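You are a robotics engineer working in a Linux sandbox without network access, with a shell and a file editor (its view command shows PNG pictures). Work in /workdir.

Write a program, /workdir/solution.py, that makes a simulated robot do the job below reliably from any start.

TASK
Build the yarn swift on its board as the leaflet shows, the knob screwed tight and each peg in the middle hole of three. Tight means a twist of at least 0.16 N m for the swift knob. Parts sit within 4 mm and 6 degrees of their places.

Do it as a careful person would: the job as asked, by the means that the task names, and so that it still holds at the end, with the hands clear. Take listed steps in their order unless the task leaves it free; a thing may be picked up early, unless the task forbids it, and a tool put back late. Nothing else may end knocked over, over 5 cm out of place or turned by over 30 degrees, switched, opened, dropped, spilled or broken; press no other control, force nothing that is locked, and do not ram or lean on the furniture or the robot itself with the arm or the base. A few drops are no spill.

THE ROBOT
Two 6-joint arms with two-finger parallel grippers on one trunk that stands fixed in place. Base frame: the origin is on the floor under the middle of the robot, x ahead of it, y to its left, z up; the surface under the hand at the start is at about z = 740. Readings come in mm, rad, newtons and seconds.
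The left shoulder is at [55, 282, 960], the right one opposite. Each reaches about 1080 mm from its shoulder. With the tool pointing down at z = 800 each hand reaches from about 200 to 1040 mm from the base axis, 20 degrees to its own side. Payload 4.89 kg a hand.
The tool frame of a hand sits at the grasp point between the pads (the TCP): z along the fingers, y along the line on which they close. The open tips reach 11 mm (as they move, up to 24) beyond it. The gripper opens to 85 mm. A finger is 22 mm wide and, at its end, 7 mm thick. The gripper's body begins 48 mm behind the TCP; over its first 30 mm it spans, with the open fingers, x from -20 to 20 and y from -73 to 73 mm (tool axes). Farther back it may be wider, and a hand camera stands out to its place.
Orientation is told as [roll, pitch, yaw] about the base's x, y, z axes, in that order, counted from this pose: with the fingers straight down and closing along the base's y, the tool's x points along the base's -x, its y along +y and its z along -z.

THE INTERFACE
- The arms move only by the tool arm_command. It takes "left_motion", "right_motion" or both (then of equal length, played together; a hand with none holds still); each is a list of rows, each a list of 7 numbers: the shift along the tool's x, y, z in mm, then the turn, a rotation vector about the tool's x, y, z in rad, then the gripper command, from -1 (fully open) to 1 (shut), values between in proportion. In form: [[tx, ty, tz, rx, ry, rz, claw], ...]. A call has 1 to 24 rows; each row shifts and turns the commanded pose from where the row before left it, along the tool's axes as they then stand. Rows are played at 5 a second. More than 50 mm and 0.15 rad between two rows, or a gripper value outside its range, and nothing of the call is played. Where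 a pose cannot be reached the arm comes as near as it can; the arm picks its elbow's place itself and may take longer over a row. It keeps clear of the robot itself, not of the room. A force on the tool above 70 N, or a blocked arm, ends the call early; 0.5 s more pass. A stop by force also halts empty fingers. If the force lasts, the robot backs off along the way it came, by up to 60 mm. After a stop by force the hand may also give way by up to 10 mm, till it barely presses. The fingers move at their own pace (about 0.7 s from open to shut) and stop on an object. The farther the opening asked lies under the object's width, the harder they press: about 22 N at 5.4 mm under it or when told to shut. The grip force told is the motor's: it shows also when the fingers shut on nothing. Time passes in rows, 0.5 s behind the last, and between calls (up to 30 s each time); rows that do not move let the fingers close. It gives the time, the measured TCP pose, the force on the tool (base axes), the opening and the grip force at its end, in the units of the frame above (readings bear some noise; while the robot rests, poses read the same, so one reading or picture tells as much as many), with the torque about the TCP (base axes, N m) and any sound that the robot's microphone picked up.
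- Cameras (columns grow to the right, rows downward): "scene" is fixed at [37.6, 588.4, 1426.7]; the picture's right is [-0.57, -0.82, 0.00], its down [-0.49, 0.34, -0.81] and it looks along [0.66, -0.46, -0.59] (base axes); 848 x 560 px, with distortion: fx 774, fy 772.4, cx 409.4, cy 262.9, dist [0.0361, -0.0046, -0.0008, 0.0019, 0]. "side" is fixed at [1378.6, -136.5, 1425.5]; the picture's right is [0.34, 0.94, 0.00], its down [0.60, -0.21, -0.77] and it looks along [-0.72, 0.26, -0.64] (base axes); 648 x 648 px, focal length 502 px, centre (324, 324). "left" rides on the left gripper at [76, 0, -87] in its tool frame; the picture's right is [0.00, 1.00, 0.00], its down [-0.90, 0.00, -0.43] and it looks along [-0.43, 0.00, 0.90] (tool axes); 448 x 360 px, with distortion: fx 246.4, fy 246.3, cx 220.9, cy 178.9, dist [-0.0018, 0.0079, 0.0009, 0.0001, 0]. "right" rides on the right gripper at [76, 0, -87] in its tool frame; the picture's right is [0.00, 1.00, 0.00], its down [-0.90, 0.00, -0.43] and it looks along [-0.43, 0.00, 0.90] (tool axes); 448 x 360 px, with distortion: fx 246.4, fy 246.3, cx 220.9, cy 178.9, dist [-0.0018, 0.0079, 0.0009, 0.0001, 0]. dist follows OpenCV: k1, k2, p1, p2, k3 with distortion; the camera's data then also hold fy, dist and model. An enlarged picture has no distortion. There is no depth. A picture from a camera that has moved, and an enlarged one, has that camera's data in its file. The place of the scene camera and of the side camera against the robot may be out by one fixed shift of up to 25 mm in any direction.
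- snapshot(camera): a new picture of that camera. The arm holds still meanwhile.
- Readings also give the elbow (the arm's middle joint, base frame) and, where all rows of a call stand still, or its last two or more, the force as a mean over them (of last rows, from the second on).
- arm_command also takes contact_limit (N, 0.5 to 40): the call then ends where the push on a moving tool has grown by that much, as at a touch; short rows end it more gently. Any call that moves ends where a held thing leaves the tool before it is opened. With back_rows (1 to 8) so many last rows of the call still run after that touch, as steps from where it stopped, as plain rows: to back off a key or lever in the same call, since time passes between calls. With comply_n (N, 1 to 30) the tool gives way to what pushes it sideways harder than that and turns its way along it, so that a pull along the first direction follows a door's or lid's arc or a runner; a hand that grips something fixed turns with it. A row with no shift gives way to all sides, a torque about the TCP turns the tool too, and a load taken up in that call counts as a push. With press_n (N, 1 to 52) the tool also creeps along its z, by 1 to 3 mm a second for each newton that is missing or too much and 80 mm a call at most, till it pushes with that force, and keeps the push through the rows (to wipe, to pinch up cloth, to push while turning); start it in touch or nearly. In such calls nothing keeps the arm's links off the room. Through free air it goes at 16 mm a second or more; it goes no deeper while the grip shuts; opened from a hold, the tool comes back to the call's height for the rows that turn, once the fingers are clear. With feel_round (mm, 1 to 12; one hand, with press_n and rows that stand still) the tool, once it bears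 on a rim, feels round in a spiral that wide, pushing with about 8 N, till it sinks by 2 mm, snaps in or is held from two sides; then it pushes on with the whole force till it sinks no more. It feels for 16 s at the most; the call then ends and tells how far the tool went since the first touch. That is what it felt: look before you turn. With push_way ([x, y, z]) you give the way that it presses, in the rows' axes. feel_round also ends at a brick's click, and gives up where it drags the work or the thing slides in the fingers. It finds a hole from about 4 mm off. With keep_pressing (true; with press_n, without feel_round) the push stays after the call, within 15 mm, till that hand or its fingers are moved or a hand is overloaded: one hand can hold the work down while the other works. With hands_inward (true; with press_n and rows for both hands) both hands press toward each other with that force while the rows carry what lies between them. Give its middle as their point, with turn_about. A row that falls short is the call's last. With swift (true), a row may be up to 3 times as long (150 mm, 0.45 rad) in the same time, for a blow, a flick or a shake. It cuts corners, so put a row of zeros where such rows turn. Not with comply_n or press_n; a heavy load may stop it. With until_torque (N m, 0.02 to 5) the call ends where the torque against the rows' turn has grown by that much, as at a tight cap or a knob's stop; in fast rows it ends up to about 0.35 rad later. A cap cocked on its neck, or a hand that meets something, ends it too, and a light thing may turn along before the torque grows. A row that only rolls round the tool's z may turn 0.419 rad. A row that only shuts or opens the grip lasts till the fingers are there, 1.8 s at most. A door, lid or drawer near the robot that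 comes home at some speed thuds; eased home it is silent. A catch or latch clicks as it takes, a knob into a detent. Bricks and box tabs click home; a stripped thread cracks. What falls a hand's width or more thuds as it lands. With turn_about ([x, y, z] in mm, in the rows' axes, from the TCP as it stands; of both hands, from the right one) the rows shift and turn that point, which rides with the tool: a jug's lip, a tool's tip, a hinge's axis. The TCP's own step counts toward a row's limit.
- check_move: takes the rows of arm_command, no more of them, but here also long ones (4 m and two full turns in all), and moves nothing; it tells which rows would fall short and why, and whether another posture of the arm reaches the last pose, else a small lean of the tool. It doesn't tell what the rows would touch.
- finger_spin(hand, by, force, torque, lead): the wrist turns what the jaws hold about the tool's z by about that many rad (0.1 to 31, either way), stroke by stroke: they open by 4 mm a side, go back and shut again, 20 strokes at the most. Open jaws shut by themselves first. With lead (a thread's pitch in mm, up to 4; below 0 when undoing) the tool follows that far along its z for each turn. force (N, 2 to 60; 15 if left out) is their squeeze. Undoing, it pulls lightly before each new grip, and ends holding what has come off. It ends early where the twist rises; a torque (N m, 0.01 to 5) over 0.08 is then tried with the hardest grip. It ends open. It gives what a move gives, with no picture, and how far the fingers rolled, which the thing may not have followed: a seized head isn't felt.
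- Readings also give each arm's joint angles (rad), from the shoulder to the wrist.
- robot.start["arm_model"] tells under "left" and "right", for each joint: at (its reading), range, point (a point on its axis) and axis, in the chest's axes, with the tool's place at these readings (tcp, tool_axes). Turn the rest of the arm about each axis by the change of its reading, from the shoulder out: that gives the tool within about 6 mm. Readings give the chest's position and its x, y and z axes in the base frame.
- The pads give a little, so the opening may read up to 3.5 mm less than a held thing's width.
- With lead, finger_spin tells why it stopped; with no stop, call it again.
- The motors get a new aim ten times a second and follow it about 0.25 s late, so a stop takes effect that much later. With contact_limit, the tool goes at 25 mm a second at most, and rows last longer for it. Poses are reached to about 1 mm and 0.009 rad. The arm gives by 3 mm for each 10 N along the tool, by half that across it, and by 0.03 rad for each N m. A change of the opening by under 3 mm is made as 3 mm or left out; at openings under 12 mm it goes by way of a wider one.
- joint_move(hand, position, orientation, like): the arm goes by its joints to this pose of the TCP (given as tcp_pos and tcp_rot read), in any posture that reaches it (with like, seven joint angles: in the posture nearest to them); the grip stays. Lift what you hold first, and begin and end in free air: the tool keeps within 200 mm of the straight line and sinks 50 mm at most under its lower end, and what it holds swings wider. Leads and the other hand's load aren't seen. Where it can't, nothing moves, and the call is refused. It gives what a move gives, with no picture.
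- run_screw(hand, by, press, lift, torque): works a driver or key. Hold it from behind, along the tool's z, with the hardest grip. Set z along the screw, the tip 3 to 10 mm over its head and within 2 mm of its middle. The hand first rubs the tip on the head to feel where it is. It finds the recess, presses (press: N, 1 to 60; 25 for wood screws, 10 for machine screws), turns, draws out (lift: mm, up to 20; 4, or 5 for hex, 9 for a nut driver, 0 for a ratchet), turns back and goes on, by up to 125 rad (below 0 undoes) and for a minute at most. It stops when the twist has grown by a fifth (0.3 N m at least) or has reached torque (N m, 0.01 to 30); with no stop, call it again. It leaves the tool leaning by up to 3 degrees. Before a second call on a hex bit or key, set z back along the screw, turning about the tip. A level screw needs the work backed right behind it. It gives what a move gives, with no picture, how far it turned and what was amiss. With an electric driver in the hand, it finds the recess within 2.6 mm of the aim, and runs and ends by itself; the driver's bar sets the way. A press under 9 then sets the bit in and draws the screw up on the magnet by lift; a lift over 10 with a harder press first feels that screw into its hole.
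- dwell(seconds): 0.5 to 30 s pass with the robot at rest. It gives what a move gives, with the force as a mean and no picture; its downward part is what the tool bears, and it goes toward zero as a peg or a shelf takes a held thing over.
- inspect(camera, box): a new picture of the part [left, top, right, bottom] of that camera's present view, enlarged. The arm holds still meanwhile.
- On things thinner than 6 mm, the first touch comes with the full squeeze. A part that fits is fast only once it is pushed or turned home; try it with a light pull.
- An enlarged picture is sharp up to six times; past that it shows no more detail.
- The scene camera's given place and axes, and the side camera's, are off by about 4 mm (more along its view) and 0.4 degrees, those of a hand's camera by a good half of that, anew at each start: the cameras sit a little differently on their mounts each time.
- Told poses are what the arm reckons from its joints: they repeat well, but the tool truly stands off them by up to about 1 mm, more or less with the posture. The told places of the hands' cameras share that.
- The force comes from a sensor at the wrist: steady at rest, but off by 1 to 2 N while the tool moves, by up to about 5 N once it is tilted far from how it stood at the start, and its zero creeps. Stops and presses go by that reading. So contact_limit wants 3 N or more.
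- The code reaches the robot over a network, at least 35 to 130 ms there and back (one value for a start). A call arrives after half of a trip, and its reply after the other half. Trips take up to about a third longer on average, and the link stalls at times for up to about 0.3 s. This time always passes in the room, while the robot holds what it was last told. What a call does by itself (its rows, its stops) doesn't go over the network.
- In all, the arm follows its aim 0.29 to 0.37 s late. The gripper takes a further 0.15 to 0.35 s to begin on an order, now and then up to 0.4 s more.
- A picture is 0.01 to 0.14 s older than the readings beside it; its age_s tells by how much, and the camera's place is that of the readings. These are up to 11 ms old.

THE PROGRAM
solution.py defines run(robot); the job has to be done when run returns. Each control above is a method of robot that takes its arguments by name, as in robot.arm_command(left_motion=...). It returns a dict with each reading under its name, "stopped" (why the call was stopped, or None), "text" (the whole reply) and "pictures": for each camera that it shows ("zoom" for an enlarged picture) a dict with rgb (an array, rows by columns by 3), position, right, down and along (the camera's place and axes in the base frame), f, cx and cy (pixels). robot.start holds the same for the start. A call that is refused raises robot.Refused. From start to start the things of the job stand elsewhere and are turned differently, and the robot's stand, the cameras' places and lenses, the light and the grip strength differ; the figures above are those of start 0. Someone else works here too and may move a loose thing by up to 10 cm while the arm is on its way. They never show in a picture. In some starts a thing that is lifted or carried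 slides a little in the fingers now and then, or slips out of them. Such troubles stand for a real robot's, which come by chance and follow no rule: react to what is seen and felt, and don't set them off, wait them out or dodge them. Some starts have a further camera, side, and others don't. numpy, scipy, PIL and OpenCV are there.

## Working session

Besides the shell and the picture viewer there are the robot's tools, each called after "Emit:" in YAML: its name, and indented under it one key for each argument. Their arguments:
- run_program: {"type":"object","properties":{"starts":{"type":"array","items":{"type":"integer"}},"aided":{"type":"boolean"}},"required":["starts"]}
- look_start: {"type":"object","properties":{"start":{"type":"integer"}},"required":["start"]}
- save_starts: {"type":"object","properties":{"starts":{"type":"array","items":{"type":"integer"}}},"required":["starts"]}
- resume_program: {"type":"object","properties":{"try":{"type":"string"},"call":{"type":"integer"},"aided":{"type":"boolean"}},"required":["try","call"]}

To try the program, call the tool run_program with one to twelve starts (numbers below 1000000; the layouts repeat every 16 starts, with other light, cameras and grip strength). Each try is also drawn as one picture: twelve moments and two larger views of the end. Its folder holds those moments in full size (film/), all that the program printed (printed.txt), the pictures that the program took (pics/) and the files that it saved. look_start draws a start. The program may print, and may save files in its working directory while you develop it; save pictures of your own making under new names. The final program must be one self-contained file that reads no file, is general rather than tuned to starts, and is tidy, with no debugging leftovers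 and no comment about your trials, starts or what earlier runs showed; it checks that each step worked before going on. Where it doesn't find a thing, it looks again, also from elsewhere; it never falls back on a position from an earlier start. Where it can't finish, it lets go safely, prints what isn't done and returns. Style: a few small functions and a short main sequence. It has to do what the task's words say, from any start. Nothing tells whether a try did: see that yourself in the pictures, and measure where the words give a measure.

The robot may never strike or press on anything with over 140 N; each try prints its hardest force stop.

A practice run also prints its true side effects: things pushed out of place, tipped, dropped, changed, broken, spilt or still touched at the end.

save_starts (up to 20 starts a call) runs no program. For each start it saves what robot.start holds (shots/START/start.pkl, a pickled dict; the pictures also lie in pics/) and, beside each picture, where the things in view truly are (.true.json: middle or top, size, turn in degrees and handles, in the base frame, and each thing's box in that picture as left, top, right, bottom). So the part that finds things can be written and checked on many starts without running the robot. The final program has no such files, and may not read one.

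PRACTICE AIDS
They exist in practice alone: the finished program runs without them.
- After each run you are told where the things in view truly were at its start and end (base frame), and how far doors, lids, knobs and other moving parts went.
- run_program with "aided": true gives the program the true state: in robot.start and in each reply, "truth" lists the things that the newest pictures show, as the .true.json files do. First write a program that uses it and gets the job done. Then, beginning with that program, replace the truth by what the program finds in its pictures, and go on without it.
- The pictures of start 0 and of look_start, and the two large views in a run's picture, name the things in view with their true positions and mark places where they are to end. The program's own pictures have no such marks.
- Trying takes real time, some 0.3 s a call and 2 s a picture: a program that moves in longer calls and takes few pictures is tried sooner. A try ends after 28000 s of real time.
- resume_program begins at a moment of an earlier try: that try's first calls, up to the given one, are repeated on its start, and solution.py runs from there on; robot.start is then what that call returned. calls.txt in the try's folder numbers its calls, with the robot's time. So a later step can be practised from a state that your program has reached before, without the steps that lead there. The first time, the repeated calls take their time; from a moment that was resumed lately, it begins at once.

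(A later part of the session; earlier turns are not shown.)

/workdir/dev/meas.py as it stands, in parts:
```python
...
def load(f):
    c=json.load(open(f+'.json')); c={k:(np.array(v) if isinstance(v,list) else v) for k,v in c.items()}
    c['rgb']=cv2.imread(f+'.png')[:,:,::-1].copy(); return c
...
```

Emit:
run_program:
  starts: [0,1,2,3,4,5,6,8,10,11,14,15]
  aided: true

```text
start 0: the program ran to its end; ended at 20 s after 31 calls; force stops 0; side effects: none; picture: runs/009_start0/film.png
truly, at the start (base frame, mm): bearing washer middle [720.0, 219.0, 757.0], turned -146.0 degrees; pale swift arm middle [635.0, 10.0, 761.0], turned -90.0 degrees; dark swift arm middle [549.0, 54.0, 761.0], turned -94.0 degrees; swift peg middle [685.0, 280.0, 797.0], turned -90.0 degrees; swift peg middle [755.0, 280.0, 797.0], turned -90.0 degrees; swift peg middle [685.0, -260.0, 797.0], turned -90.0 degrees; swift peg middle [755.0, -260.0, 797.0], turned -90.0 degrees; swift knob middle [944.0, -202.0, 755.0], turned 121.0 degrees; swift board middle [705.0, 10.0, 755.0], turned -90.0 degrees; swift base middle [755.0, 10.0, 783.0], turned -90.0 degrees
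truly, at the end (base frame, mm): bearing washer middle [720.0, 219.0, 757.0], turned -146.0 degrees; pale swift arm middle [635.0, 10.0, 761.0], turned -90.0 degrees; dark swift arm middle [549.0, 54.0, 761.0], turned -94.0 degrees; swift peg middle [685.0, 280.0, 797.0], turned -90.0 degrees; swift peg middle [755.0, 280.0, 797.0], turned -90.0 degrees; swift peg middle [685.0, -260.0, 797.0], turned -90.0 degrees; swift peg middle [755.0, -260.0, 797.0], turned -90.0 degrees; swift knob middle [944.0, -202.0, 755.0], turned 121.0 degrees; swift board middle [705.0, 10.0, 755.0], turned -90.0 degrees; swift base middle [755.0, 10.0, 783.0], turned -90.0 degrees

start 1: the program ran to its end; ended at 20 s after 31 calls; force stops 0; side effects: none; picture: runs/009_start1/film.png
truly, at the start (base frame, mm): bearing washer middle [856.0, 93.0, 757.0], turned -56.0 degrees; pale swift arm middle [685.0, -40.0, 761.0], turned -90.0 degrees; dark swift arm middle [585.0, -60.0, 760.0], turned 95.0 degrees; swift peg middle [735.0, 230.0, 797.0], turned -90.0 degrees; swift peg middle [805.0, 230.0, 797.0], turned -90.0 degrees; swift peg middle [735.0, -310.0, 797.0], turned -90.0 degrees; swift peg middle [805.0, -310.0, 797.0], turned -90.0 degrees; swift knob middle [894.0, -345.0, 768.0], turned -118.0 degrees; swift board middle [755.0, -40.0, 755.0], turned -90.0 degrees; swift base middle [805.0, -40.0, 783.0], turned -90.0 degrees
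truly, at the end (base frame, mm): bearing washer middle [856.0, 93.0, 757.0], turned -56.0 degrees; pale swift arm middle [685.0, -40.0, 761.0], turned -90.0 degrees; dark swift arm middle [585.0, -60.0, 760.0], turned 95.0 degrees; swift peg middle [735.0, 230.0, 797.0], turned -90.0 degrees; swift peg middle [805.0, 230.0, 797.0], turned -90.0 degrees; swift peg middle [735.0, -310.0, 797.0], turned -90.0 degrees; swift peg middle [805.0, -310.0, 797.0], turned -90.0 degrees; swift knob middle [894.0, -345.0, 768.0], turned -118.0 degrees; swift board middle [755.0, -40.0, 755.0], turned -90.0 degrees; swift base middle [805.0, -40.0, 783.0], turned -90.0 degrees

start 2: the program ran to its end; ended at 22 s after 31 calls; force stops 0; side effects: none; picture: runs/009_start2/film.png
truly, at the start (base frame, mm): bearing washer middle [921.0, 215.0, 757.0], turned 41.0 degrees; pale swift arm middle [785.0, 60.0, 761.0], turned -90.0 degrees; dark swift arm middle [725.0, 60.0, 761.0], turned -90.0 degrees; swift peg middle [835.0, 330.0, 797.0], turned -90.0 degrees; swift peg middle [905.0, 330.0, 797.0], turned -90.0 degrees; swift peg middle [835.0, -210.0, 797.0], turned -90.0 degrees; swift peg middle [905.0, -210.0, 797.0], turned -90.0 degrees; swift knob middle [1086.0, -133.0, 756.0], turned 102.0 degrees; swift board middle [855.0, 60.0, 755.0], turned -90.0 degrees
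truly, at the end (base frame, mm): bearing washer middle [921.0, 215.0, 757.0], turned 41.0 degrees; pale swift arm middle [785.0, 60.0, 761.0], turned -90.0 degrees; dark swift arm middle [725.0, 60.0, 761.0], turned -90.0 degrees; swift peg middle [835.0, 330.0, 797.0], turned -90.0 degrees; swift peg middle [905.0, 330.0, 797.0], turned -90.0 degrees; swift peg middle [835.0, -210.0, 797.0], turned -90.0 degrees; swift peg middle [905.0, -210.0, 797.0], turned -90.0 degrees; swift knob middle [1086.0, -133.0, 756.0], turned 102.0 degrees; swift board middle [855.0, 60.0, 755.0], turned -90.0 degrees; swift base middle [905.0, 60.0, 783.0], turned -90.0 degrees

start 3: the program ran to its end; ended at 20 s after 31 calls; force stops 0; side effects: none; picture: runs/009_start3/film.png
truly, at the start (base frame, mm): bearing washer middle [735.0, 324.0, 757.0], turned -76.0 degrees; pale swift arm middle [635.0, 110.0, 761.0], turned -90.0 degrees; dark swift arm middle [575.0, 110.0, 761.0], turned -90.0 degrees; swift peg middle [685.0, 380.0, 797.0], turned -90.0 degrees; swift peg middle [755.0, 380.0, 797.0], turned -90.0 degrees; swift peg middle [685.0, -160.0, 797.0], turned -90.0 degrees; swift peg middle [755.0, -160.0, 797.0], turned -90.0 degrees; swift knob middle [830.0, -69.0, 768.0], turned 38.0 degrees; orange t-shirt middle [681.0, 728.0, 772.0], its own corners (two of the hem, then the upper outer ends) [[686.0, 649.0, 741.0], [677.0, 721.0, 741.0], [779.0, 777.0, 741.0], [604.0, 673.0, 741.0]], the middle of its top edge [703.0, 812.0, 745.0], 20% lying open
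truly, at the end (base frame, mm): bearing washer middle [735.0, 324.0, 757.0], turned -76.0 degrees; pale swift arm middle [635.0, 110.0, 761.0], turned -90.0 degrees; dark swift arm middle [575.0, 110.0, 761.0], turned -90.0 degrees; swift peg middle [685.0, 380.0, 797.0], turned -90.0 degrees; swift peg middle [755.0, 380.0, 797.0], turned -90.0 degrees; swift peg middle [685.0, -160.0, 797.0], turned -90.0 degrees; swift peg middle [755.0, -160.0, 797.0], turned -90.0 degrees; swift knob middle [830.0, -69.0, 768.0], turned 38.0 degrees; swift board middle [705.0, 110.0, 755.0], turned -90.0 degrees; swift base middle [755.0, 110.0, 783.0], turned -90.0 degrees

start 4: the program ran to its end; ended at 21 s after 31 calls; force stops 0; side effects: none; picture: runs/009_start4/film.png
truly, at the start (base frame, mm): bearing washer middle [909.0, 325.0, 757.0], turned -80.0 degrees; pale swift arm middle [735.0, 110.0, 761.0], turned -90.0 degrees; dark swift arm middle [675.0, 110.0, 761.0], turned -90.0 degrees; swift peg middle [785.0, 380.0, 797.0], turned -90.0 degrees; swift peg middle [855.0, 380.0, 797.0], turned -90.0 degrees; swift peg middle [785.0, -160.0, 797.0], turned -90.0 degrees; swift peg middle [855.0, -160.0, 797.0], turned -90.0 degrees; swift knob middle [920.0, -40.0, 768.0], turned -90.0 degrees; swift board middle [805.0, 110.0, 755.0], turned -90.0 degrees; swift base middle [855.0, 110.0, 783.0], turned -90.0 degrees
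truly, at the end (base frame, mm): bearing washer middle [909.0, 325.0, 757.0], turned -80.0 degrees; pale swift arm middle [735.0, 110.0, 761.0], turned -90.0 degrees; dark swift arm middle [675.0, 110.0, 761.0], turned -90.0 degrees; swift peg middle [785.0, 380.0, 797.0], turned -90.0 degrees; swift peg middle [855.0, 380.0, 797.0], turned -90.0 degrees; swift peg middle [785.0, -160.0, 797.0], turned -90.0 degrees; swift peg middle [855.0, -160.0, 797.0], turned -90.0 degrees; swift knob middle [920.0, -40.0, 768.0], turned -90.0 degrees; swift board middle [805.0, 110.0, 755.0], turned -90.0 degrees; swift base middle [855.0, 110.0, 783.0], turned -90.0 degrees

start 5: the program ran to its end; ended at 20 s after 31 calls; force stops 0; side effects: none; picture: runs/009_start5/film.png
truly, at the start (base frame, mm): bearing washer middle [796.0, 209.0, 757.0], turned 100.0 degrees; pale swift arm middle [735.0, 10.0, 761.0], turned -90.0 degrees; dark swift arm middle [675.0, 10.0, 761.0], turned -90.0 degrees; swift peg middle [785.0, 280.0, 797.0], turned -90.0 degrees; swift peg middle [855.0, 280.0, 797.0], turned -90.0 degrees; swift peg middle [785.0, -260.0, 797.0], turned -90.0 degrees; swift peg middle [855.0, -260.0, 797.0], turned -90.0 degrees; swift knob middle [957.0, -269.0, 768.0], turned 87.0 degrees; orange t-shirt middle [781.0, 628.0, 772.0], its own corners (two of the hem, then the upper outer ends) [[786.0, 549.0, 741.0], [777.0, 621.0, 741.0], [879.0, 677.0, 741.0], [704.0, 573.0, 741.0]], the middle of its top edge [803.0, 712.0, 745.0], 20% lying open
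truly, at the end (base frame, mm): bearing washer middle [796.0, 209.0, 757.0], turned 100.0 degrees; pale swift arm middle [735.0, 10.0, 761.0], turned -90.0 degrees; dark swift arm middle [675.0, 10.0, 761.0], turned -90.0 degrees; swift peg middle [785.0, 280.0, 797.0], turned -90.0 degrees; swift peg middle [855.0, 280.0, 797.0], turned -90.0 degrees; swift peg middle [785.0, -260.0, 797.0], turned -90.0 degrees; swift peg middle [855.0, -260.0, 797.0], turned -90.0 degrees; swift knob middle [957.0, -269.0, 768.0], turned 87.0 degrees; swift board middle [805.0, 10.0, 755.0], turned -90.0 degrees; swift base middle [855.0, 10.0, 783.0], turned -90.0 degrees

start 6: the program ran to its end; ended at 20 s after 31 calls; force stops 0; side effects: none; picture: runs/009_start6/film.png
truly, at the start (base frame, mm): bearing washer middle [864.0, 110.0, 757.0], turned 103.0 degrees; pale swift arm middle [735.0, -90.0, 761.0], turned -90.0 degrees; dark swift arm middle [646.0, -115.0, 761.0], turned 95.0 degrees; swift peg middle [785.0, 180.0, 797.0], turned -90.0 degrees; swift peg middle [855.0, 180.0, 797.0], turned -90.0 degrees; swift peg middle [785.0, -360.0, 797.0], turned -90.0 degrees; swift peg middle [855.0, -360.0, 797.0], turned -90.0 degrees; swift knob middle [948.0, -308.0, 768.0], turned 29.0 degrees; swift board middle [805.0, -90.0, 755.0], turned -90.0 degrees
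truly, at the end (base frame, mm): bearing washer middle [864.0, 110.0, 757.0], turned 103.0 degrees; pale swift arm middle [735.0, -90.0, 761.0], turned -90.0 degrees; dark swift arm middle [646.0, -115.0, 761.0], turned 95.0 degrees; swift peg middle [785.0, 180.0, 797.0], turned -90.0 degrees; swift peg middle [855.0, 180.0, 797.0], turned -90.0 degrees; swift peg middle [785.0, -360.0, 797.0], turned -90.0 degrees; swift peg middle [855.0, -360.0, 797.0], turned -90.0 degrees; swift knob middle [948.0, -308.0, 768.0], turned 29.0 degrees; swift board middle [805.0, -90.0, 755.0], turned -90.0 degrees; swift base middle [855.0, -90.0, 783.0], turned -90.0 degrees

start 8: the program ran to its end; ended at 20 s after 31 calls; force stops 0; side effects: none; picture: runs/009_start8/film.png
truly, at the start (base frame, mm): bearing washer middle [797.0, 279.0, 757.0], turned -121.0 degrees; pale swift arm middle [735.0, 110.0, 761.0], turned -90.0 degrees; dark swift arm middle [675.0, 110.0, 761.0], turned -90.0 degrees; swift peg middle [785.0, 380.0, 797.0], turned -90.0 degrees; swift peg middle [855.0, 380.0, 797.0], turned -90.0 degrees; swift peg middle [785.0, -160.0, 797.0], turned -90.0 degrees; swift peg middle [855.0, -160.0, 797.0], turned -90.0 degrees; swift knob middle [995.0, -65.0, 756.0], turned 117.0 degrees; orange t-shirt middle [781.0, 728.0, 772.0], its own corners (two of the hem, then the upper outer ends) [[786.0, 649.0, 741.0], [777.0, 721.0, 741.0], [879.0, 777.0, 741.0], [704.0, 673.0, 741.0]], the middle of its top edge [803.0, 812.0, 745.0], 20% lying open; swift board middle [805.0, 110.0, 755.0], turned -90.0 degrees
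truly, at the end (base frame, mm): bearing washer middle [797.0, 279.0, 757.0], turned -121.0 degrees; pale swift arm middle [735.0, 110.0, 761.0], turned -90.0 degrees; dark swift arm middle [675.0, 110.0, 761.0], turned -90.0 degrees; swift peg middle [785.0, 380.0, 797.0], turned -90.0 degrees; swift peg middle [855.0, 380.0, 797.0], turned -90.0 degrees; swift peg middle [785.0, -160.0, 797.0], turned -90.0 degrees; swift peg middle [855.0, -160.0, 797.0], turned -90.0 degrees; swift knob middle [995.0, -65.0, 756.0], turned 117.0 degrees; swift board middle [805.0, 110.0, 755.0], turned -90.0 degrees; swift base middle [855.0, 110.0, 783.0], turned -90.0 degrees

start 10: the program ran to its end; ended at 20 s after 31 calls; force stops 0; side effects: none; picture: runs/009_start10/film.png
truly, at the start (base frame, mm): bearing washer middle [761.0, 53.0, 757.0], turned 121.0 degrees; pale swift arm middle [685.0, -90.0, 761.0], turned -90.0 degrees; dark swift arm middle [625.0, -90.0, 761.0], turned -90.0 degrees; swift peg middle [735.0, 180.0, 797.0], turned -90.0 degrees; swift peg middle [805.0, 180.0, 797.0], turned -90.0 degrees; swift peg middle [735.0, -360.0, 797.0], turned -90.0 degrees; swift peg middle [805.0, -360.0, 797.0], turned -90.0 degrees; swift knob middle [873.0, -311.0, 768.0], turned -168.0 degrees; swift board middle [755.0, -90.0, 755.0], turned -90.0 degrees; swift base middle [805.0, -90.0, 783.0], turned -90.0 degrees
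truly, at the end (base frame, mm): bearing washer middle [761.0, 53.0, 757.0], turned 121.0 degrees; pale swift arm middle [685.0, -90.0, 761.0], turned -90.0 degrees; dark swift arm middle [625.0, -90.0, 761.0], turned -90.0 degrees; swift peg middle [735.0, 180.0, 797.0], turned -90.0 degrees; swift peg middle [805.0, 180.0, 797.0], turned -90.0 degrees; swift peg middle [735.0, -360.0, 797.0], turned -90.0 degrees; swift peg middle [805.0, -360.0, 797.0], turned -90.0 degrees; swift knob middle [873.0, -311.0, 768.0], turned -168.0 degrees; swift board middle [755.0, -90.0, 755.0], turned -90.0 degrees; swift base middle [805.0, -90.0, 783.0], turned -90.0 degrees; orange t-shirt middle [731.0, 528.0, 772.0], its own corners (two of the hem, then the upper outer ends) [[735.0, 449.0, 741.0], [727.0, 521.0, 741.0], [829.0, 577.0, 741.0], [654.0, 473.0, 741.0]], the middle of its top edge [753.0, 612.0, 745.0], 20% lying open

start 11: the program ran to its end; ended at 21 s after 31 calls; force stops 0; side effects: none; picture: runs/009_start11/film.png
truly, at the start (base frame, mm): bearing washer middle [703.0, 240.0, 757.0], turned 111.0 degrees; pale swift arm middle [635.0, 110.0, 761.0], turned -90.0 degrees; dark swift arm middle [575.0, 110.0, 761.0], turned -90.0 degrees; swift peg middle [685.0, 380.0, 797.0], turned -90.0 degrees; swift peg middle [755.0, 380.0, 797.0], turned -90.0 degrees; swift peg middle [685.0, -160.0, 797.0], turned -90.0 degrees; swift peg middle [755.0, -160.0, 797.0], turned -90.0 degrees; swift knob middle [960.0, -25.0, 756.0], turned -159.0 degrees; orange t-shirt middle [681.0, 728.0, 772.0], its own corners (two of the hem, then the upper outer ends) [[686.0, 649.0, 741.0], [677.0, 721.0, 741.0], [779.0, 777.0,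 741.0], [604.0, 673.0, 741.0]], the middle of its top edge [703.0, 812.0, 745.0], 20% lying open; swift board middle [705.0, 110.0, 755.0], turned -90.0 degrees; swift base middle [755.0, 110.0, 783.0], turned -90.0 degrees; leaflet middle [1034.0, 398.0, 873.0], turned -86.0 degrees
truly, at the end (base frame, mm): bearing washer middle [703.0, 240.0, 757.0], turned 111.0 degrees; pale swift arm middle [635.0, 110.0, 761.0], turned -90.0 degrees; dark swift arm middle [575.0, 110.0, 761.0], turned -90.0 degrees; swift peg middle [685.0, 380.0, 797.0], turned -90.0 degrees; swift peg middle [755.0, 380.0, 797.0], turned -90.0 degrees; swift peg middle [685.0, -160.0, 797.0], turned -90.0 degrees; swift peg middle [755.0, -160.0, 797.0], turned -90.0 degrees; swift knob middle [960.0, -25.0, 756.0], turned -159.0 degrees; swift board middle [705.0, 110.0, 755.0], turned -90.0 degrees; swift base middle [755.0, 110.0, 783.0], turned -90.0 degrees

start 14: the program ran to its end; ended at 21 s after 31 calls; force stops 0; side effects: none; picture: runs/009_start14/film.png
truly, at the start (base frame, mm): bearing washer middle [798.0, 109.0, 757.0], turned -46.0 degrees; pale swift arm middle [685.0, -40.0, 761.0], turned -90.0 degrees; dark swift arm middle [625.0, -40.0, 761.0], turned -90.0 degrees; swift peg middle [735.0, 230.0, 797.0], turned -90.0 degrees; swift peg middle [805.0, 230.0, 797.0], turned -90.0 degrees; swift peg middle [735.0, -310.0, 797.0], turned -90.0 degrees; swift peg middle [805.0, -310.0, 797.0], turned -90.0 degrees; swift knob middle [970.0, -177.0, 754.0], turned 63.0 degrees; swift base middle [805.0, -40.0, 783.0], turned -90.0 degrees; swift board middle [755.0, -40.0, 755.0], turned -90.0 degrees
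truly, at the end (base frame, mm): bearing washer middle [798.0, 109.0, 757.0], turned -46.0 degrees; pale swift arm middle [685.0, -40.0, 761.0], turned -90.0 degrees; dark swift arm middle [625.0, -40.0, 761.0], turned -90.0 degrees; swift peg middle [735.0, 230.0, 797.0], turned -90.0 degrees; swift peg middle [805.0, 230.0, 797.0], turned -90.0 degrees; swift peg middle [735.0, -310.0, 797.0], turned -90.0 degrees; swift peg middle [805.0, -310.0, 797.0], turned -90.0 degrees; swift knob middle [970.0, -177.0, 754.0], turned 63.0 degrees; swift board middle [755.0, -40.0, 755.0], turned -90.0 degrees; swift base middle [805.0, -40.0, 783.0], turned -90.0 degrees

start 15: the program ran to its end; ended at 22 s after 31 calls; force stops 0; side effects: none; picture: runs/009_start15/film.png
truly, at the start (base frame, mm): bearing washer middle [873.0, 259.0, 757.0], turned -41.0 degrees; pale swift arm middle [735.0, 60.0, 761.0], turned -90.0 degrees; dark swift arm middle [675.0, 60.0, 761.0], turned -90.0 degrees; swift peg middle [785.0, 330.0, 797.0], turned -90.0 degrees; swift peg middle [855.0, 330.0, 797.0], turned -90.0 degrees; swift peg middle [785.0, -210.0, 797.0], turned -90.0 degrees; swift peg middle [855.0, -210.0, 797.0], turned -90.0 degrees; swift knob middle [960.0, -103.0, 768.0], turned 47.0 degrees; swift board middle [805.0, 60.0, 755.0], turned -90.0 degrees
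truly, at the end (base frame, mm): bearing washer middle [873.0, 259.0, 757.0], turned -41.0 degrees; pale swift arm middle [735.0, 60.0, 761.0], turned -90.0 degrees; dark swift arm middle [675.0, 60.0, 761.0], turned -90.0 degrees; swift peg middle [785.0, 330.0, 797.0], turned -90.0 degrees; swift peg middle [855.0, 330.0, 797.0], turned -90.0 degrees; swift peg middle [785.0, -210.0, 797.0], turned -90.0 degrees; swift peg middle [855.0, -210.0, 797.0], turned -90.0 degrees; swift knob middle [960.0, -103.0, 768.0], turned 47.0 degrees; swift board middle [805.0, 60.0, 755.0], turned -90.0 degrees; swift base middle [855.0, 60.0, 783.0], turned -90.0 degrees
```

```bash
cd /workdir; ls -l --time-style=full-iso runs/*/log.pkl
```

```text
-rw-r--r-- 1 agent agent 9633309 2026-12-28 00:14:23.151758570 +0000 runs/009_start0/log.pkl
-rw-r--r-- 1 agent agent 9633151 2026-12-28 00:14:24.447661330 +0000 runs/009_start1/log.pkl
-rw-r--r-- 1 agent agent 9633151 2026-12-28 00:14:05.563662178 +0000 runs/009_start10/log.pkl
-rw-r--r-- 1 agent agent 9633309 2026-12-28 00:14:26.419661241 +0000 runs/009_start11/log.pkl
-rw-r--r-- 1 agent agent 9633309 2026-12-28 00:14:20.659661500 +0000 runs/009_start14/log.pkl
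-rw-r--r-- 1 agent agent 9633309 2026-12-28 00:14:08.797230954 +0000 runs/009_start15/log.pkl
-rw-r--r-- 1 agent agent 9633309 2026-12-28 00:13:45.887663061 +0000 runs/009_start2/log.pkl
-rw-r--r-- 1 agent agent 9633309 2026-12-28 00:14:09.007662023 +0000 runs/009_start3/log.pkl
-rw-r--r-- 1 agent agent 9633151 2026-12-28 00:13:47.827662974 +0000 runs/009_start4/log.pkl
-rw-r--r-- 1 agent agent 9633309 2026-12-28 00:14:06.463662137 +0000 runs/009_start5/log.pkl
-rw-r--r-- 1 agent agent 9633151 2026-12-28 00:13:48.427662947 +0000 runs/009_start6/log.pkl
-rw-r--r-- 1 agent agent 9633151 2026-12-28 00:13:49.271662909 +0000 runs/009_start8/log.pkl
```

```bash
cd /workdir && ls && ls dev runs | head -80 && cat dev/base.py && cat dev/e6.py
```

```text
dev
mont.py
pics
runs
shots
solution.py
start0
dev:
base.py
e1.py
e2.py
e3.py
e4.py
e5.py
e6.py
meas.py

runs:
002_start1
004_start13
005_start13
006_start13
007_start13
008_start13
009_start0
009_start1
009_start10
009_start11
009_start14
009_start15
009_start2
009_start3
009_start4
009_start5
009_start6
009_start8
import numpy as np, cv2, pickle, time
from scipy.spatial.transform import Rotation as Rot
np.set_printoptions(precision=2, suppress=True, linewidth=160)
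DOWN = np.diag([-1.0, 1.0, -1.0])
def rot(axis, a): 
    axis=np.asarray(axis,float); return Rot.from_rotvec(axis/np.linalg.norm(axis)*a).as_matrix()
def down(yaw=0, pitch=0): return rot([0,0,1],np.radians(yaw))@rot([0,1,0],np.radians(-pitch))@DOWN
class Hand:
    def __init__(s, robot, name):
        s.robot, s.name, s.claw = robot, name, -1.0
        s.take(robot.start)
        if s.r[name+'_grip_force']>5: s.claw=1.0
        else: s.claw=float(np.clip(1-2*s.w/85,-1,1))
    def take(s, r):
        s.r=r; n=s.name
        s.p=np.array(r[n+'_tcp_pos']); s.R=Rot.from_euler('xyz',r[n+'_tcp_rot']).as_matrix()@DOWN
        s.w=r[n+'_gripper_width']; s.f=np.array(r[n+'_wrist_force']); s.m=np.array(r[n+'_moment']); s.q=np.array(r[n+'_joint angles'])
        return r
    def say(s,tag=''):
        r=s.r;n=s.name
        print(tag,n,'t',r['clock'],'p',s.p,'rot',r[n+'_tcp_rot'],'w',s.w,'g',r[n+'_grip_force'],'f',s.f,'m',r[n+'_moment'],'q7',s.q[6], [l[:110] for l in r['text'].split('\n') if not l.startswith(('left_','right_','clock','chest','left j','right j'))])
    def rows(s, rows, **kw):
        for k in range(0,len(rows),24):
            r=s.take(s.robot.arm_command(**{s.name+'_motion':[[float(x) for x in a] for a in rows[k:k+24]]},**kw))
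            if r['stopped']: break
        return r
    def go(s, p, R=None, step=40, turn=0.14, **kw):
        p=np.array(p,float); R=s.R if R is None else R
        rv=Rot.from_matrix(s.R.T@R).as_rotvec(); d=p-s.p
        n=int(max(1,np.ceil(np.linalg.norm(d)/step),np.ceil(np.linalg.norm(rv)/turn)))
        rows=[]
        for k in range(n):
            Rk=s.R@Rot.from_rotvec(rv*k/n).as_matrix()
            rows.append([*(Rk.T@d/n),*(rv/n),s.claw])
        return s.rows(rows,**kw)
    def grip(s, w):
        s.claw=float(np.clip(1-2*w/85,-1,1)); return s.rows([[0]*6+[s.claw]])
def project(c, P):
    d=np.asarray(P,float)-c['position']; z=d@c['along']
    return np.stack([c['cx']+c['f']*(d@c['right'])/z, c['cy']+c.get('fy',c['f'])*(d@c['down'])/z],-1)
def truth(r,name): return [t for t in r['truth'] if t['name']==name] if isinstance(r['truth'],list) else [t for t in r['truth']['things'] if t['name']==name]
def look(h,P,half=50):
    r=h.r
    c=dict(position=h.p+h.R@[76,0,-87],right=h.R@[0,1,0],down=h.R@[-.902,0,-.431],along=h.R@[-.431,0,.902],f=246.4,cx=221,cy=179)
    u=project(c,P)
    u=np.clip(u,[half,half*.8],[448-half,360-half*.8])
    return h.robot.inspect(camera=h.name,box=[int(u[0]-half),int(u[1]-half*.8),int(u[0]+half),int(u[1]+half*.8)])
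def tr(h,*names):
    r=h.robot.snapshot(camera='scene')
    for t in r['truth']:
        if any(n in t['name'] for n in names): print('  T',t['name'][-9:],*t['centre'],'yaw',t['yaw'],'tilt',t['tilt'],end=';')
    print()
def run(robot):
    L,H=Hand(robot,'left'),Hand(robot,'right')
    things={}; log=[]
    def note(r):
        for t in r['truth']:
            if 'size' in t: things[(t['name'],tuple(t['centre']))]=t
    def keep(tag,h,r):
        note(r); log.append((tag,h.name,{k:v for k,v in r['pictures']['zoom'].items()},h.p,h.R,h.w))
    note(robot.start)
    pale=[t for t in things.values() if 'pale' in t['name']][0]
    S=np.array(pale['centre'])+[120,0,0]
    for h,s in ((L,1),(H,-1)):
        h.go([S[0]-175,S[1]+s*190,1190],down(0,10))
    for h in (L,H):
        h.take(robot.dwell(seconds=0.5))
        keep('wide',h,robot.inspect(camera=h.name,box=[0,0,448,360]))
        keep('fingers',h,robot.inspect(camera=h.name,box=[70,150,370,360]))
    get=lambda n:[np.array(t['centre']) for t in things.values() if n in t['name']]
    for h in (L,H):
        keep('base',h,look(h,S,75))
        keep('dark',h,look(h,get('dark')[0],130))
        for k in get('knob'): keep('knob',h,look(h,k,38))
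    keep('washer',L,look(L,get('washer')[0],38))
    pegs=sorted(get('peg'),key=lambda p:(p[1],p[0]))
    keep('peg',L,look(L,pegs[-1],38)); keep('peg',H,look(H,pegs[0],38))
    h,o,s=(L,H,1) if S[1]>0 else (H,L,-1)
    o.go([450,-s*420,1100],down())
    lean=max(0,(np.hypot(S[0]-60,abs(S[1])-420)-895)/4)
    for yaw in (0,-s*90):
        h.go([S[0]-20,S[1]+s*10,880],down(yaw)); h.take(robot.dwell(seconds=0.5))
        keep('base close',h,look(h,S,150)); keep('spindle',h,look(h,S+[0,0,35],38))
    d=get('dark')[0]
    h.go(d+[0,s*30,85],down(-s*90)); h.take(robot.dwell(seconds=0.5))
    keep('dark close',h,look(h,d+[0,s*50,0],120))
    keep('fingers',h,robot.inspect(camera=h.name,box=[70,150,370,360]))
    keep('finger',h,robot.inspect(camera=h.name,box=[40,205,160,320]))
    pickle.dump((log,list(things.values())),open('log.pkl','wb'))
```

```bash
cd /workdir && cat mont.py dev/meas.py && ls runs/009_start2 runs/009_start2/pics | head -60 && cat shots/2/pics/*left*.true.json | head -100
```

```text
import sys, numpy as np, cv2
# mont.py out cols width files...
out,cols,w=sys.argv[1],int(sys.argv[2]),int(sys.argv[3])
ims=[cv2.imread(f) for f in sys.argv[4:]]
h=max(int(i.shape[0]*w/i.shape[1]) for i in ims)
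T=[]
for i,f in zip(ims,sys.argv[4:]):
    t=np.zeros((h,w,3),np.uint8); r=cv2.resize(i,(w,int(i.shape[0]*w/i.shape[1])),interpolation=cv2.INTER_AREA); t[:r.shape[0]]=r
    cv2.putText(t,f.split('/')[-1][:-4],(3,14),0,0.45,(0,255,255),1); T.append(t)
while len(T)%cols: T.append(np.zeros((h,w,3),np.uint8))
cv2.imwrite(out,np.vstack([np.hstack(T[k:k+cols]) for k in range(0,len(T),cols)]))
import json,numpy as np,cv2
np.set_printoptions(precision=2, suppress=True, linewidth=160)
def load(f):
    c=json.load(open(f+'.json')); c={k:(np.array(v) if isinstance(v,list) else v) for k,v in c.items()}
    c['rgb']=cv2.imread(f+'.png')[:,:,::-1].copy(); return c
def onz(c,u,v,z):
    d=c['along']+(u-c['cx'])/c['f']*c['right']+(v-c['cy'])/c.get('fy',c['f'])*c['down']
    return c['position']+d*(z-c['position'][2])/d[2]
runs/009_start2:
calls.txt
film
film.png
log.pkl
pics
printed.txt
solution.py

runs/009_start2/pics:
000_left.json
000_left.png
000_right.json
000_right.png
000_scene.json
000_scene.png
000_side.json
000_side.png
004_zoom.json
004_zoom.png
005_zoom.json
005_zoom.png
008_zoom.json
008_zoom.png
009_zoom.json
009_zoom.png
010_zoom.json
010_zoom.png
011_zoom.json
011_zoom.png
012_zoom.json
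012_zoom.png
013_zoom.json
013_zoom.png
014_zoom.json
014_zoom.png
015_zoom.json
015_zoom.png
016_zoom.json
016_zoom.png
017_zoom.json
017_zoom.png
018_zoom.json
018_zoom.png
023_zoom.json
023_zoom.png
024_zoom.json
024_zoom.png
028_zoom.json
028_zoom.png
029_zoom.json
029_zoom.png
032_zoom.json
032_zoom.png
033_zoom.json
033_zoom.png
034_zoom.json
034_zoom.png
{"time_s": 0.0, "things": [{"name": "bearing washer", "centre": [921.0, 215.0, 757.0], "size": [40.0, 40.0, 10.0], "yaw": 41.0, "tilt": 0, "foot_top_z": [752.0, 762.0], "box": [177, 257, 197, 276]}, {"name": "pale swift arm", "centre": [785.0, 60.0, 761.0], "size": [420.0, 28.0, 18.0], "yaw": -90.0, "tilt": 0, "foot_top_z": [752.0, 770.0], "box": [-7, 200, 214, 220]}, {"name": "dark swift arm", "centre": [725.0, 60.0, 761.0], "size": [420.0, 28.0, 18.0], "yaw": -90.0, "tilt": 0, "foot_top_z": [752.0, 770.0], "box": [-7, 168, 214, 189]}, {"name": "swift peg", "centre": [835.0, 330.0, 797.0], "size": [18.0, 18.0, 87.0], "yaw": -90.0, "tilt": 0, "foot_top_z": [754.0, 841.0], "box": [244, 232, 258, 268]}, {"name": "swift peg", "centre": [905.0, 330.0, 797.0], "size": [18.0, 18.0, 87.0], "yaw": -90.0, "tilt": 0, "foot_top_z": [754.0, 841.0], "box": [242, 262, 255, 300]}, {"name": "swift peg", "centre": [835.0, -210.0, 797.0], "size": [18.0, 18.0, 87.0], "yaw": -90.0, "tilt": 0, "foot_top_z": [754.0, 841.0]}, {"name": "swift peg", "centre": [905.0, -210.0, 797.0], "size": [18.0, 18.0, 87.0], "yaw": -90.0, "tilt": 0, "foot_top_z": [754.0, 841.0]}, {"name": "swift knob", "centre": [1086.0, -133.0, 756.0], "size": [32.0, 32.0, 32.0], "yaw": 102.0, "tilt": 180, "foot_top_z": [740.0, 772.0]}, {"name": "swift board", "centre": [855.0, 60.0, 755.0], "size": [680.0, 330.0, 30.0], "yaw": -90.0, "tilt": 0, "foot_top_z": [740.0, 770.0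], "box": [-7, 154, 294, 300]}]}
```

```bash
cd /workdir && mkdir -p v && cat > dev/vlog.py <<'E'
import pickle,sys,numpy as np,cv2
def logpics(n): return pickle.load(open(f'/workdir/runs/009_start{n}/log.pkl','rb'))
if __name__=='__main__':
    n=sys.argv[1]; log,_=logpics(n)
    T=[]
    for i,(tag,h,c,p,R,w) in enumerate(log):
        im=np.zeros((288,358,3),np.uint8); r=cv2.resize(c['rgb'][:,:,::-1],None,fx=.8,fy=.8,interpolation=cv2.INTER_AREA)[:288,:358]; im[:r.shape[0],:r.shape[1]]=r
        cv2.putText(im,f'{i} {tag} {h}',(3,14),0,0.5,(0,255,255),1); T.append(im)
    while len(T)%5: T.append(np.zeros_like(T[0]))
    cv2.imwrite('/workdir/v/m.png',np.vstack([np.hstack(T[k:k+5]) for k in range(0,len(T),5)]))
E
python dev/vlog.py 2
```

```text
(no output)
```

View /workdir/v/m.png

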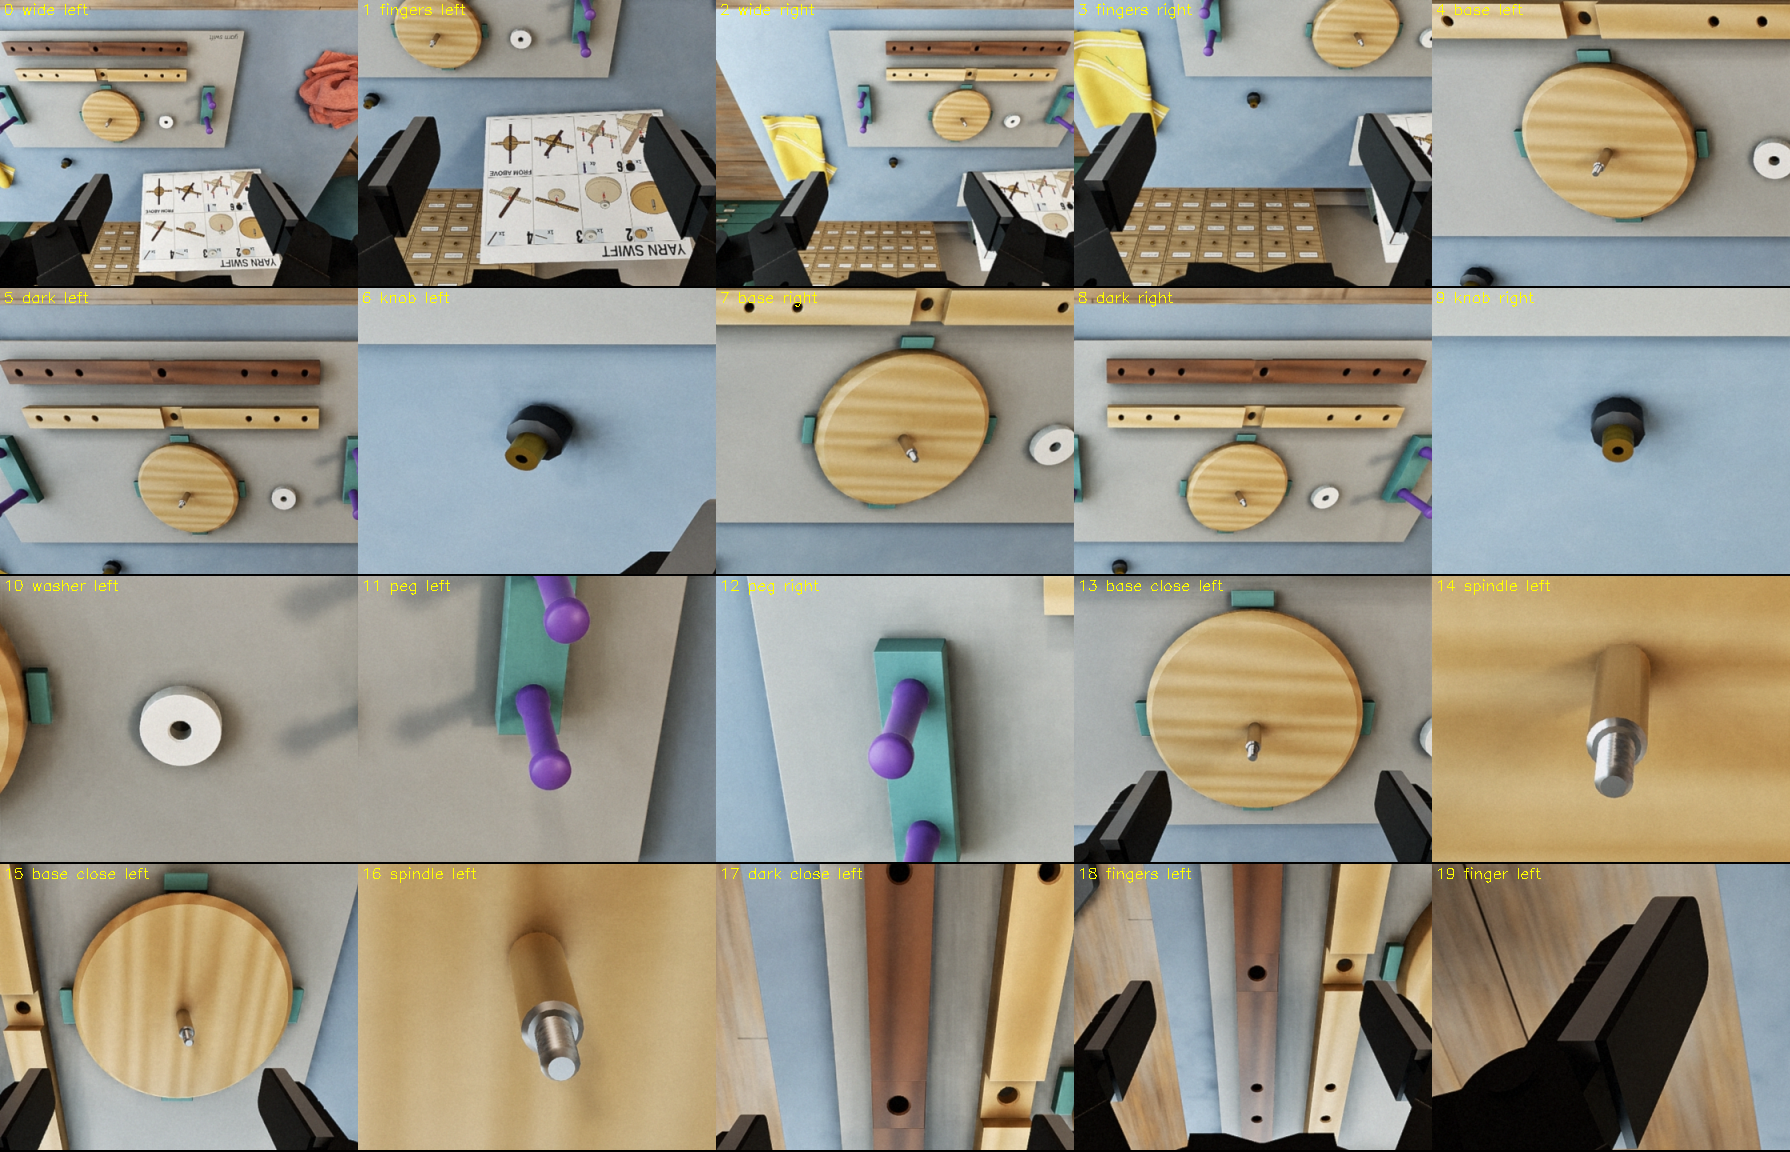

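```bash
cd /workdir && cat > dev/vlog2.py <<'E'
import sys,numpy as np,cv2
sys.path.insert(0,'/workdir/dev')
from vlog import logpics
tag=sys.argv[1]; sc=float(sys.argv[2]); cols=int(sys.argv[3])
T=[]
for n in sys.argv[4:]:
    log,_=logpics(n)
    for i,(t,h,c,p,R,w) in enumerate(log):
        if t!=tag: continue
        im=np.zeros((int(360*sc),int(448*sc),3),np.uint8); r=cv2.resize(c['rgb'][:,:,::-1],None,fx=sc,fy=sc,interpolation=cv2.INTER_AREA)[:im.shape[0],:im.shape[1]]; im[:r.shape[0],:r.shape[1]]=r
        cv2.putText(im,f'{n}:{i} {h}',(3,14),0,0.5,(0,255,255),1); T.append(im)
while len(T)%cols: T.append(np.zeros_like(T[0]))
cv2.imwrite('/workdir/v/m.png',np.vstack([np.hstack(T[k:k+cols]) for k in range(0,len(T),cols)]))
E
python dev/vlog2.py wide 0.75 6 0 1 2 3 4 5 6 8 10 11 14 15; cp v/m.png v/m1.png; python dev/vlog2.py knob 0.55 8 0 1 2 3 4 5 6 8 10 11 14 15
```

```text
(no output)
```

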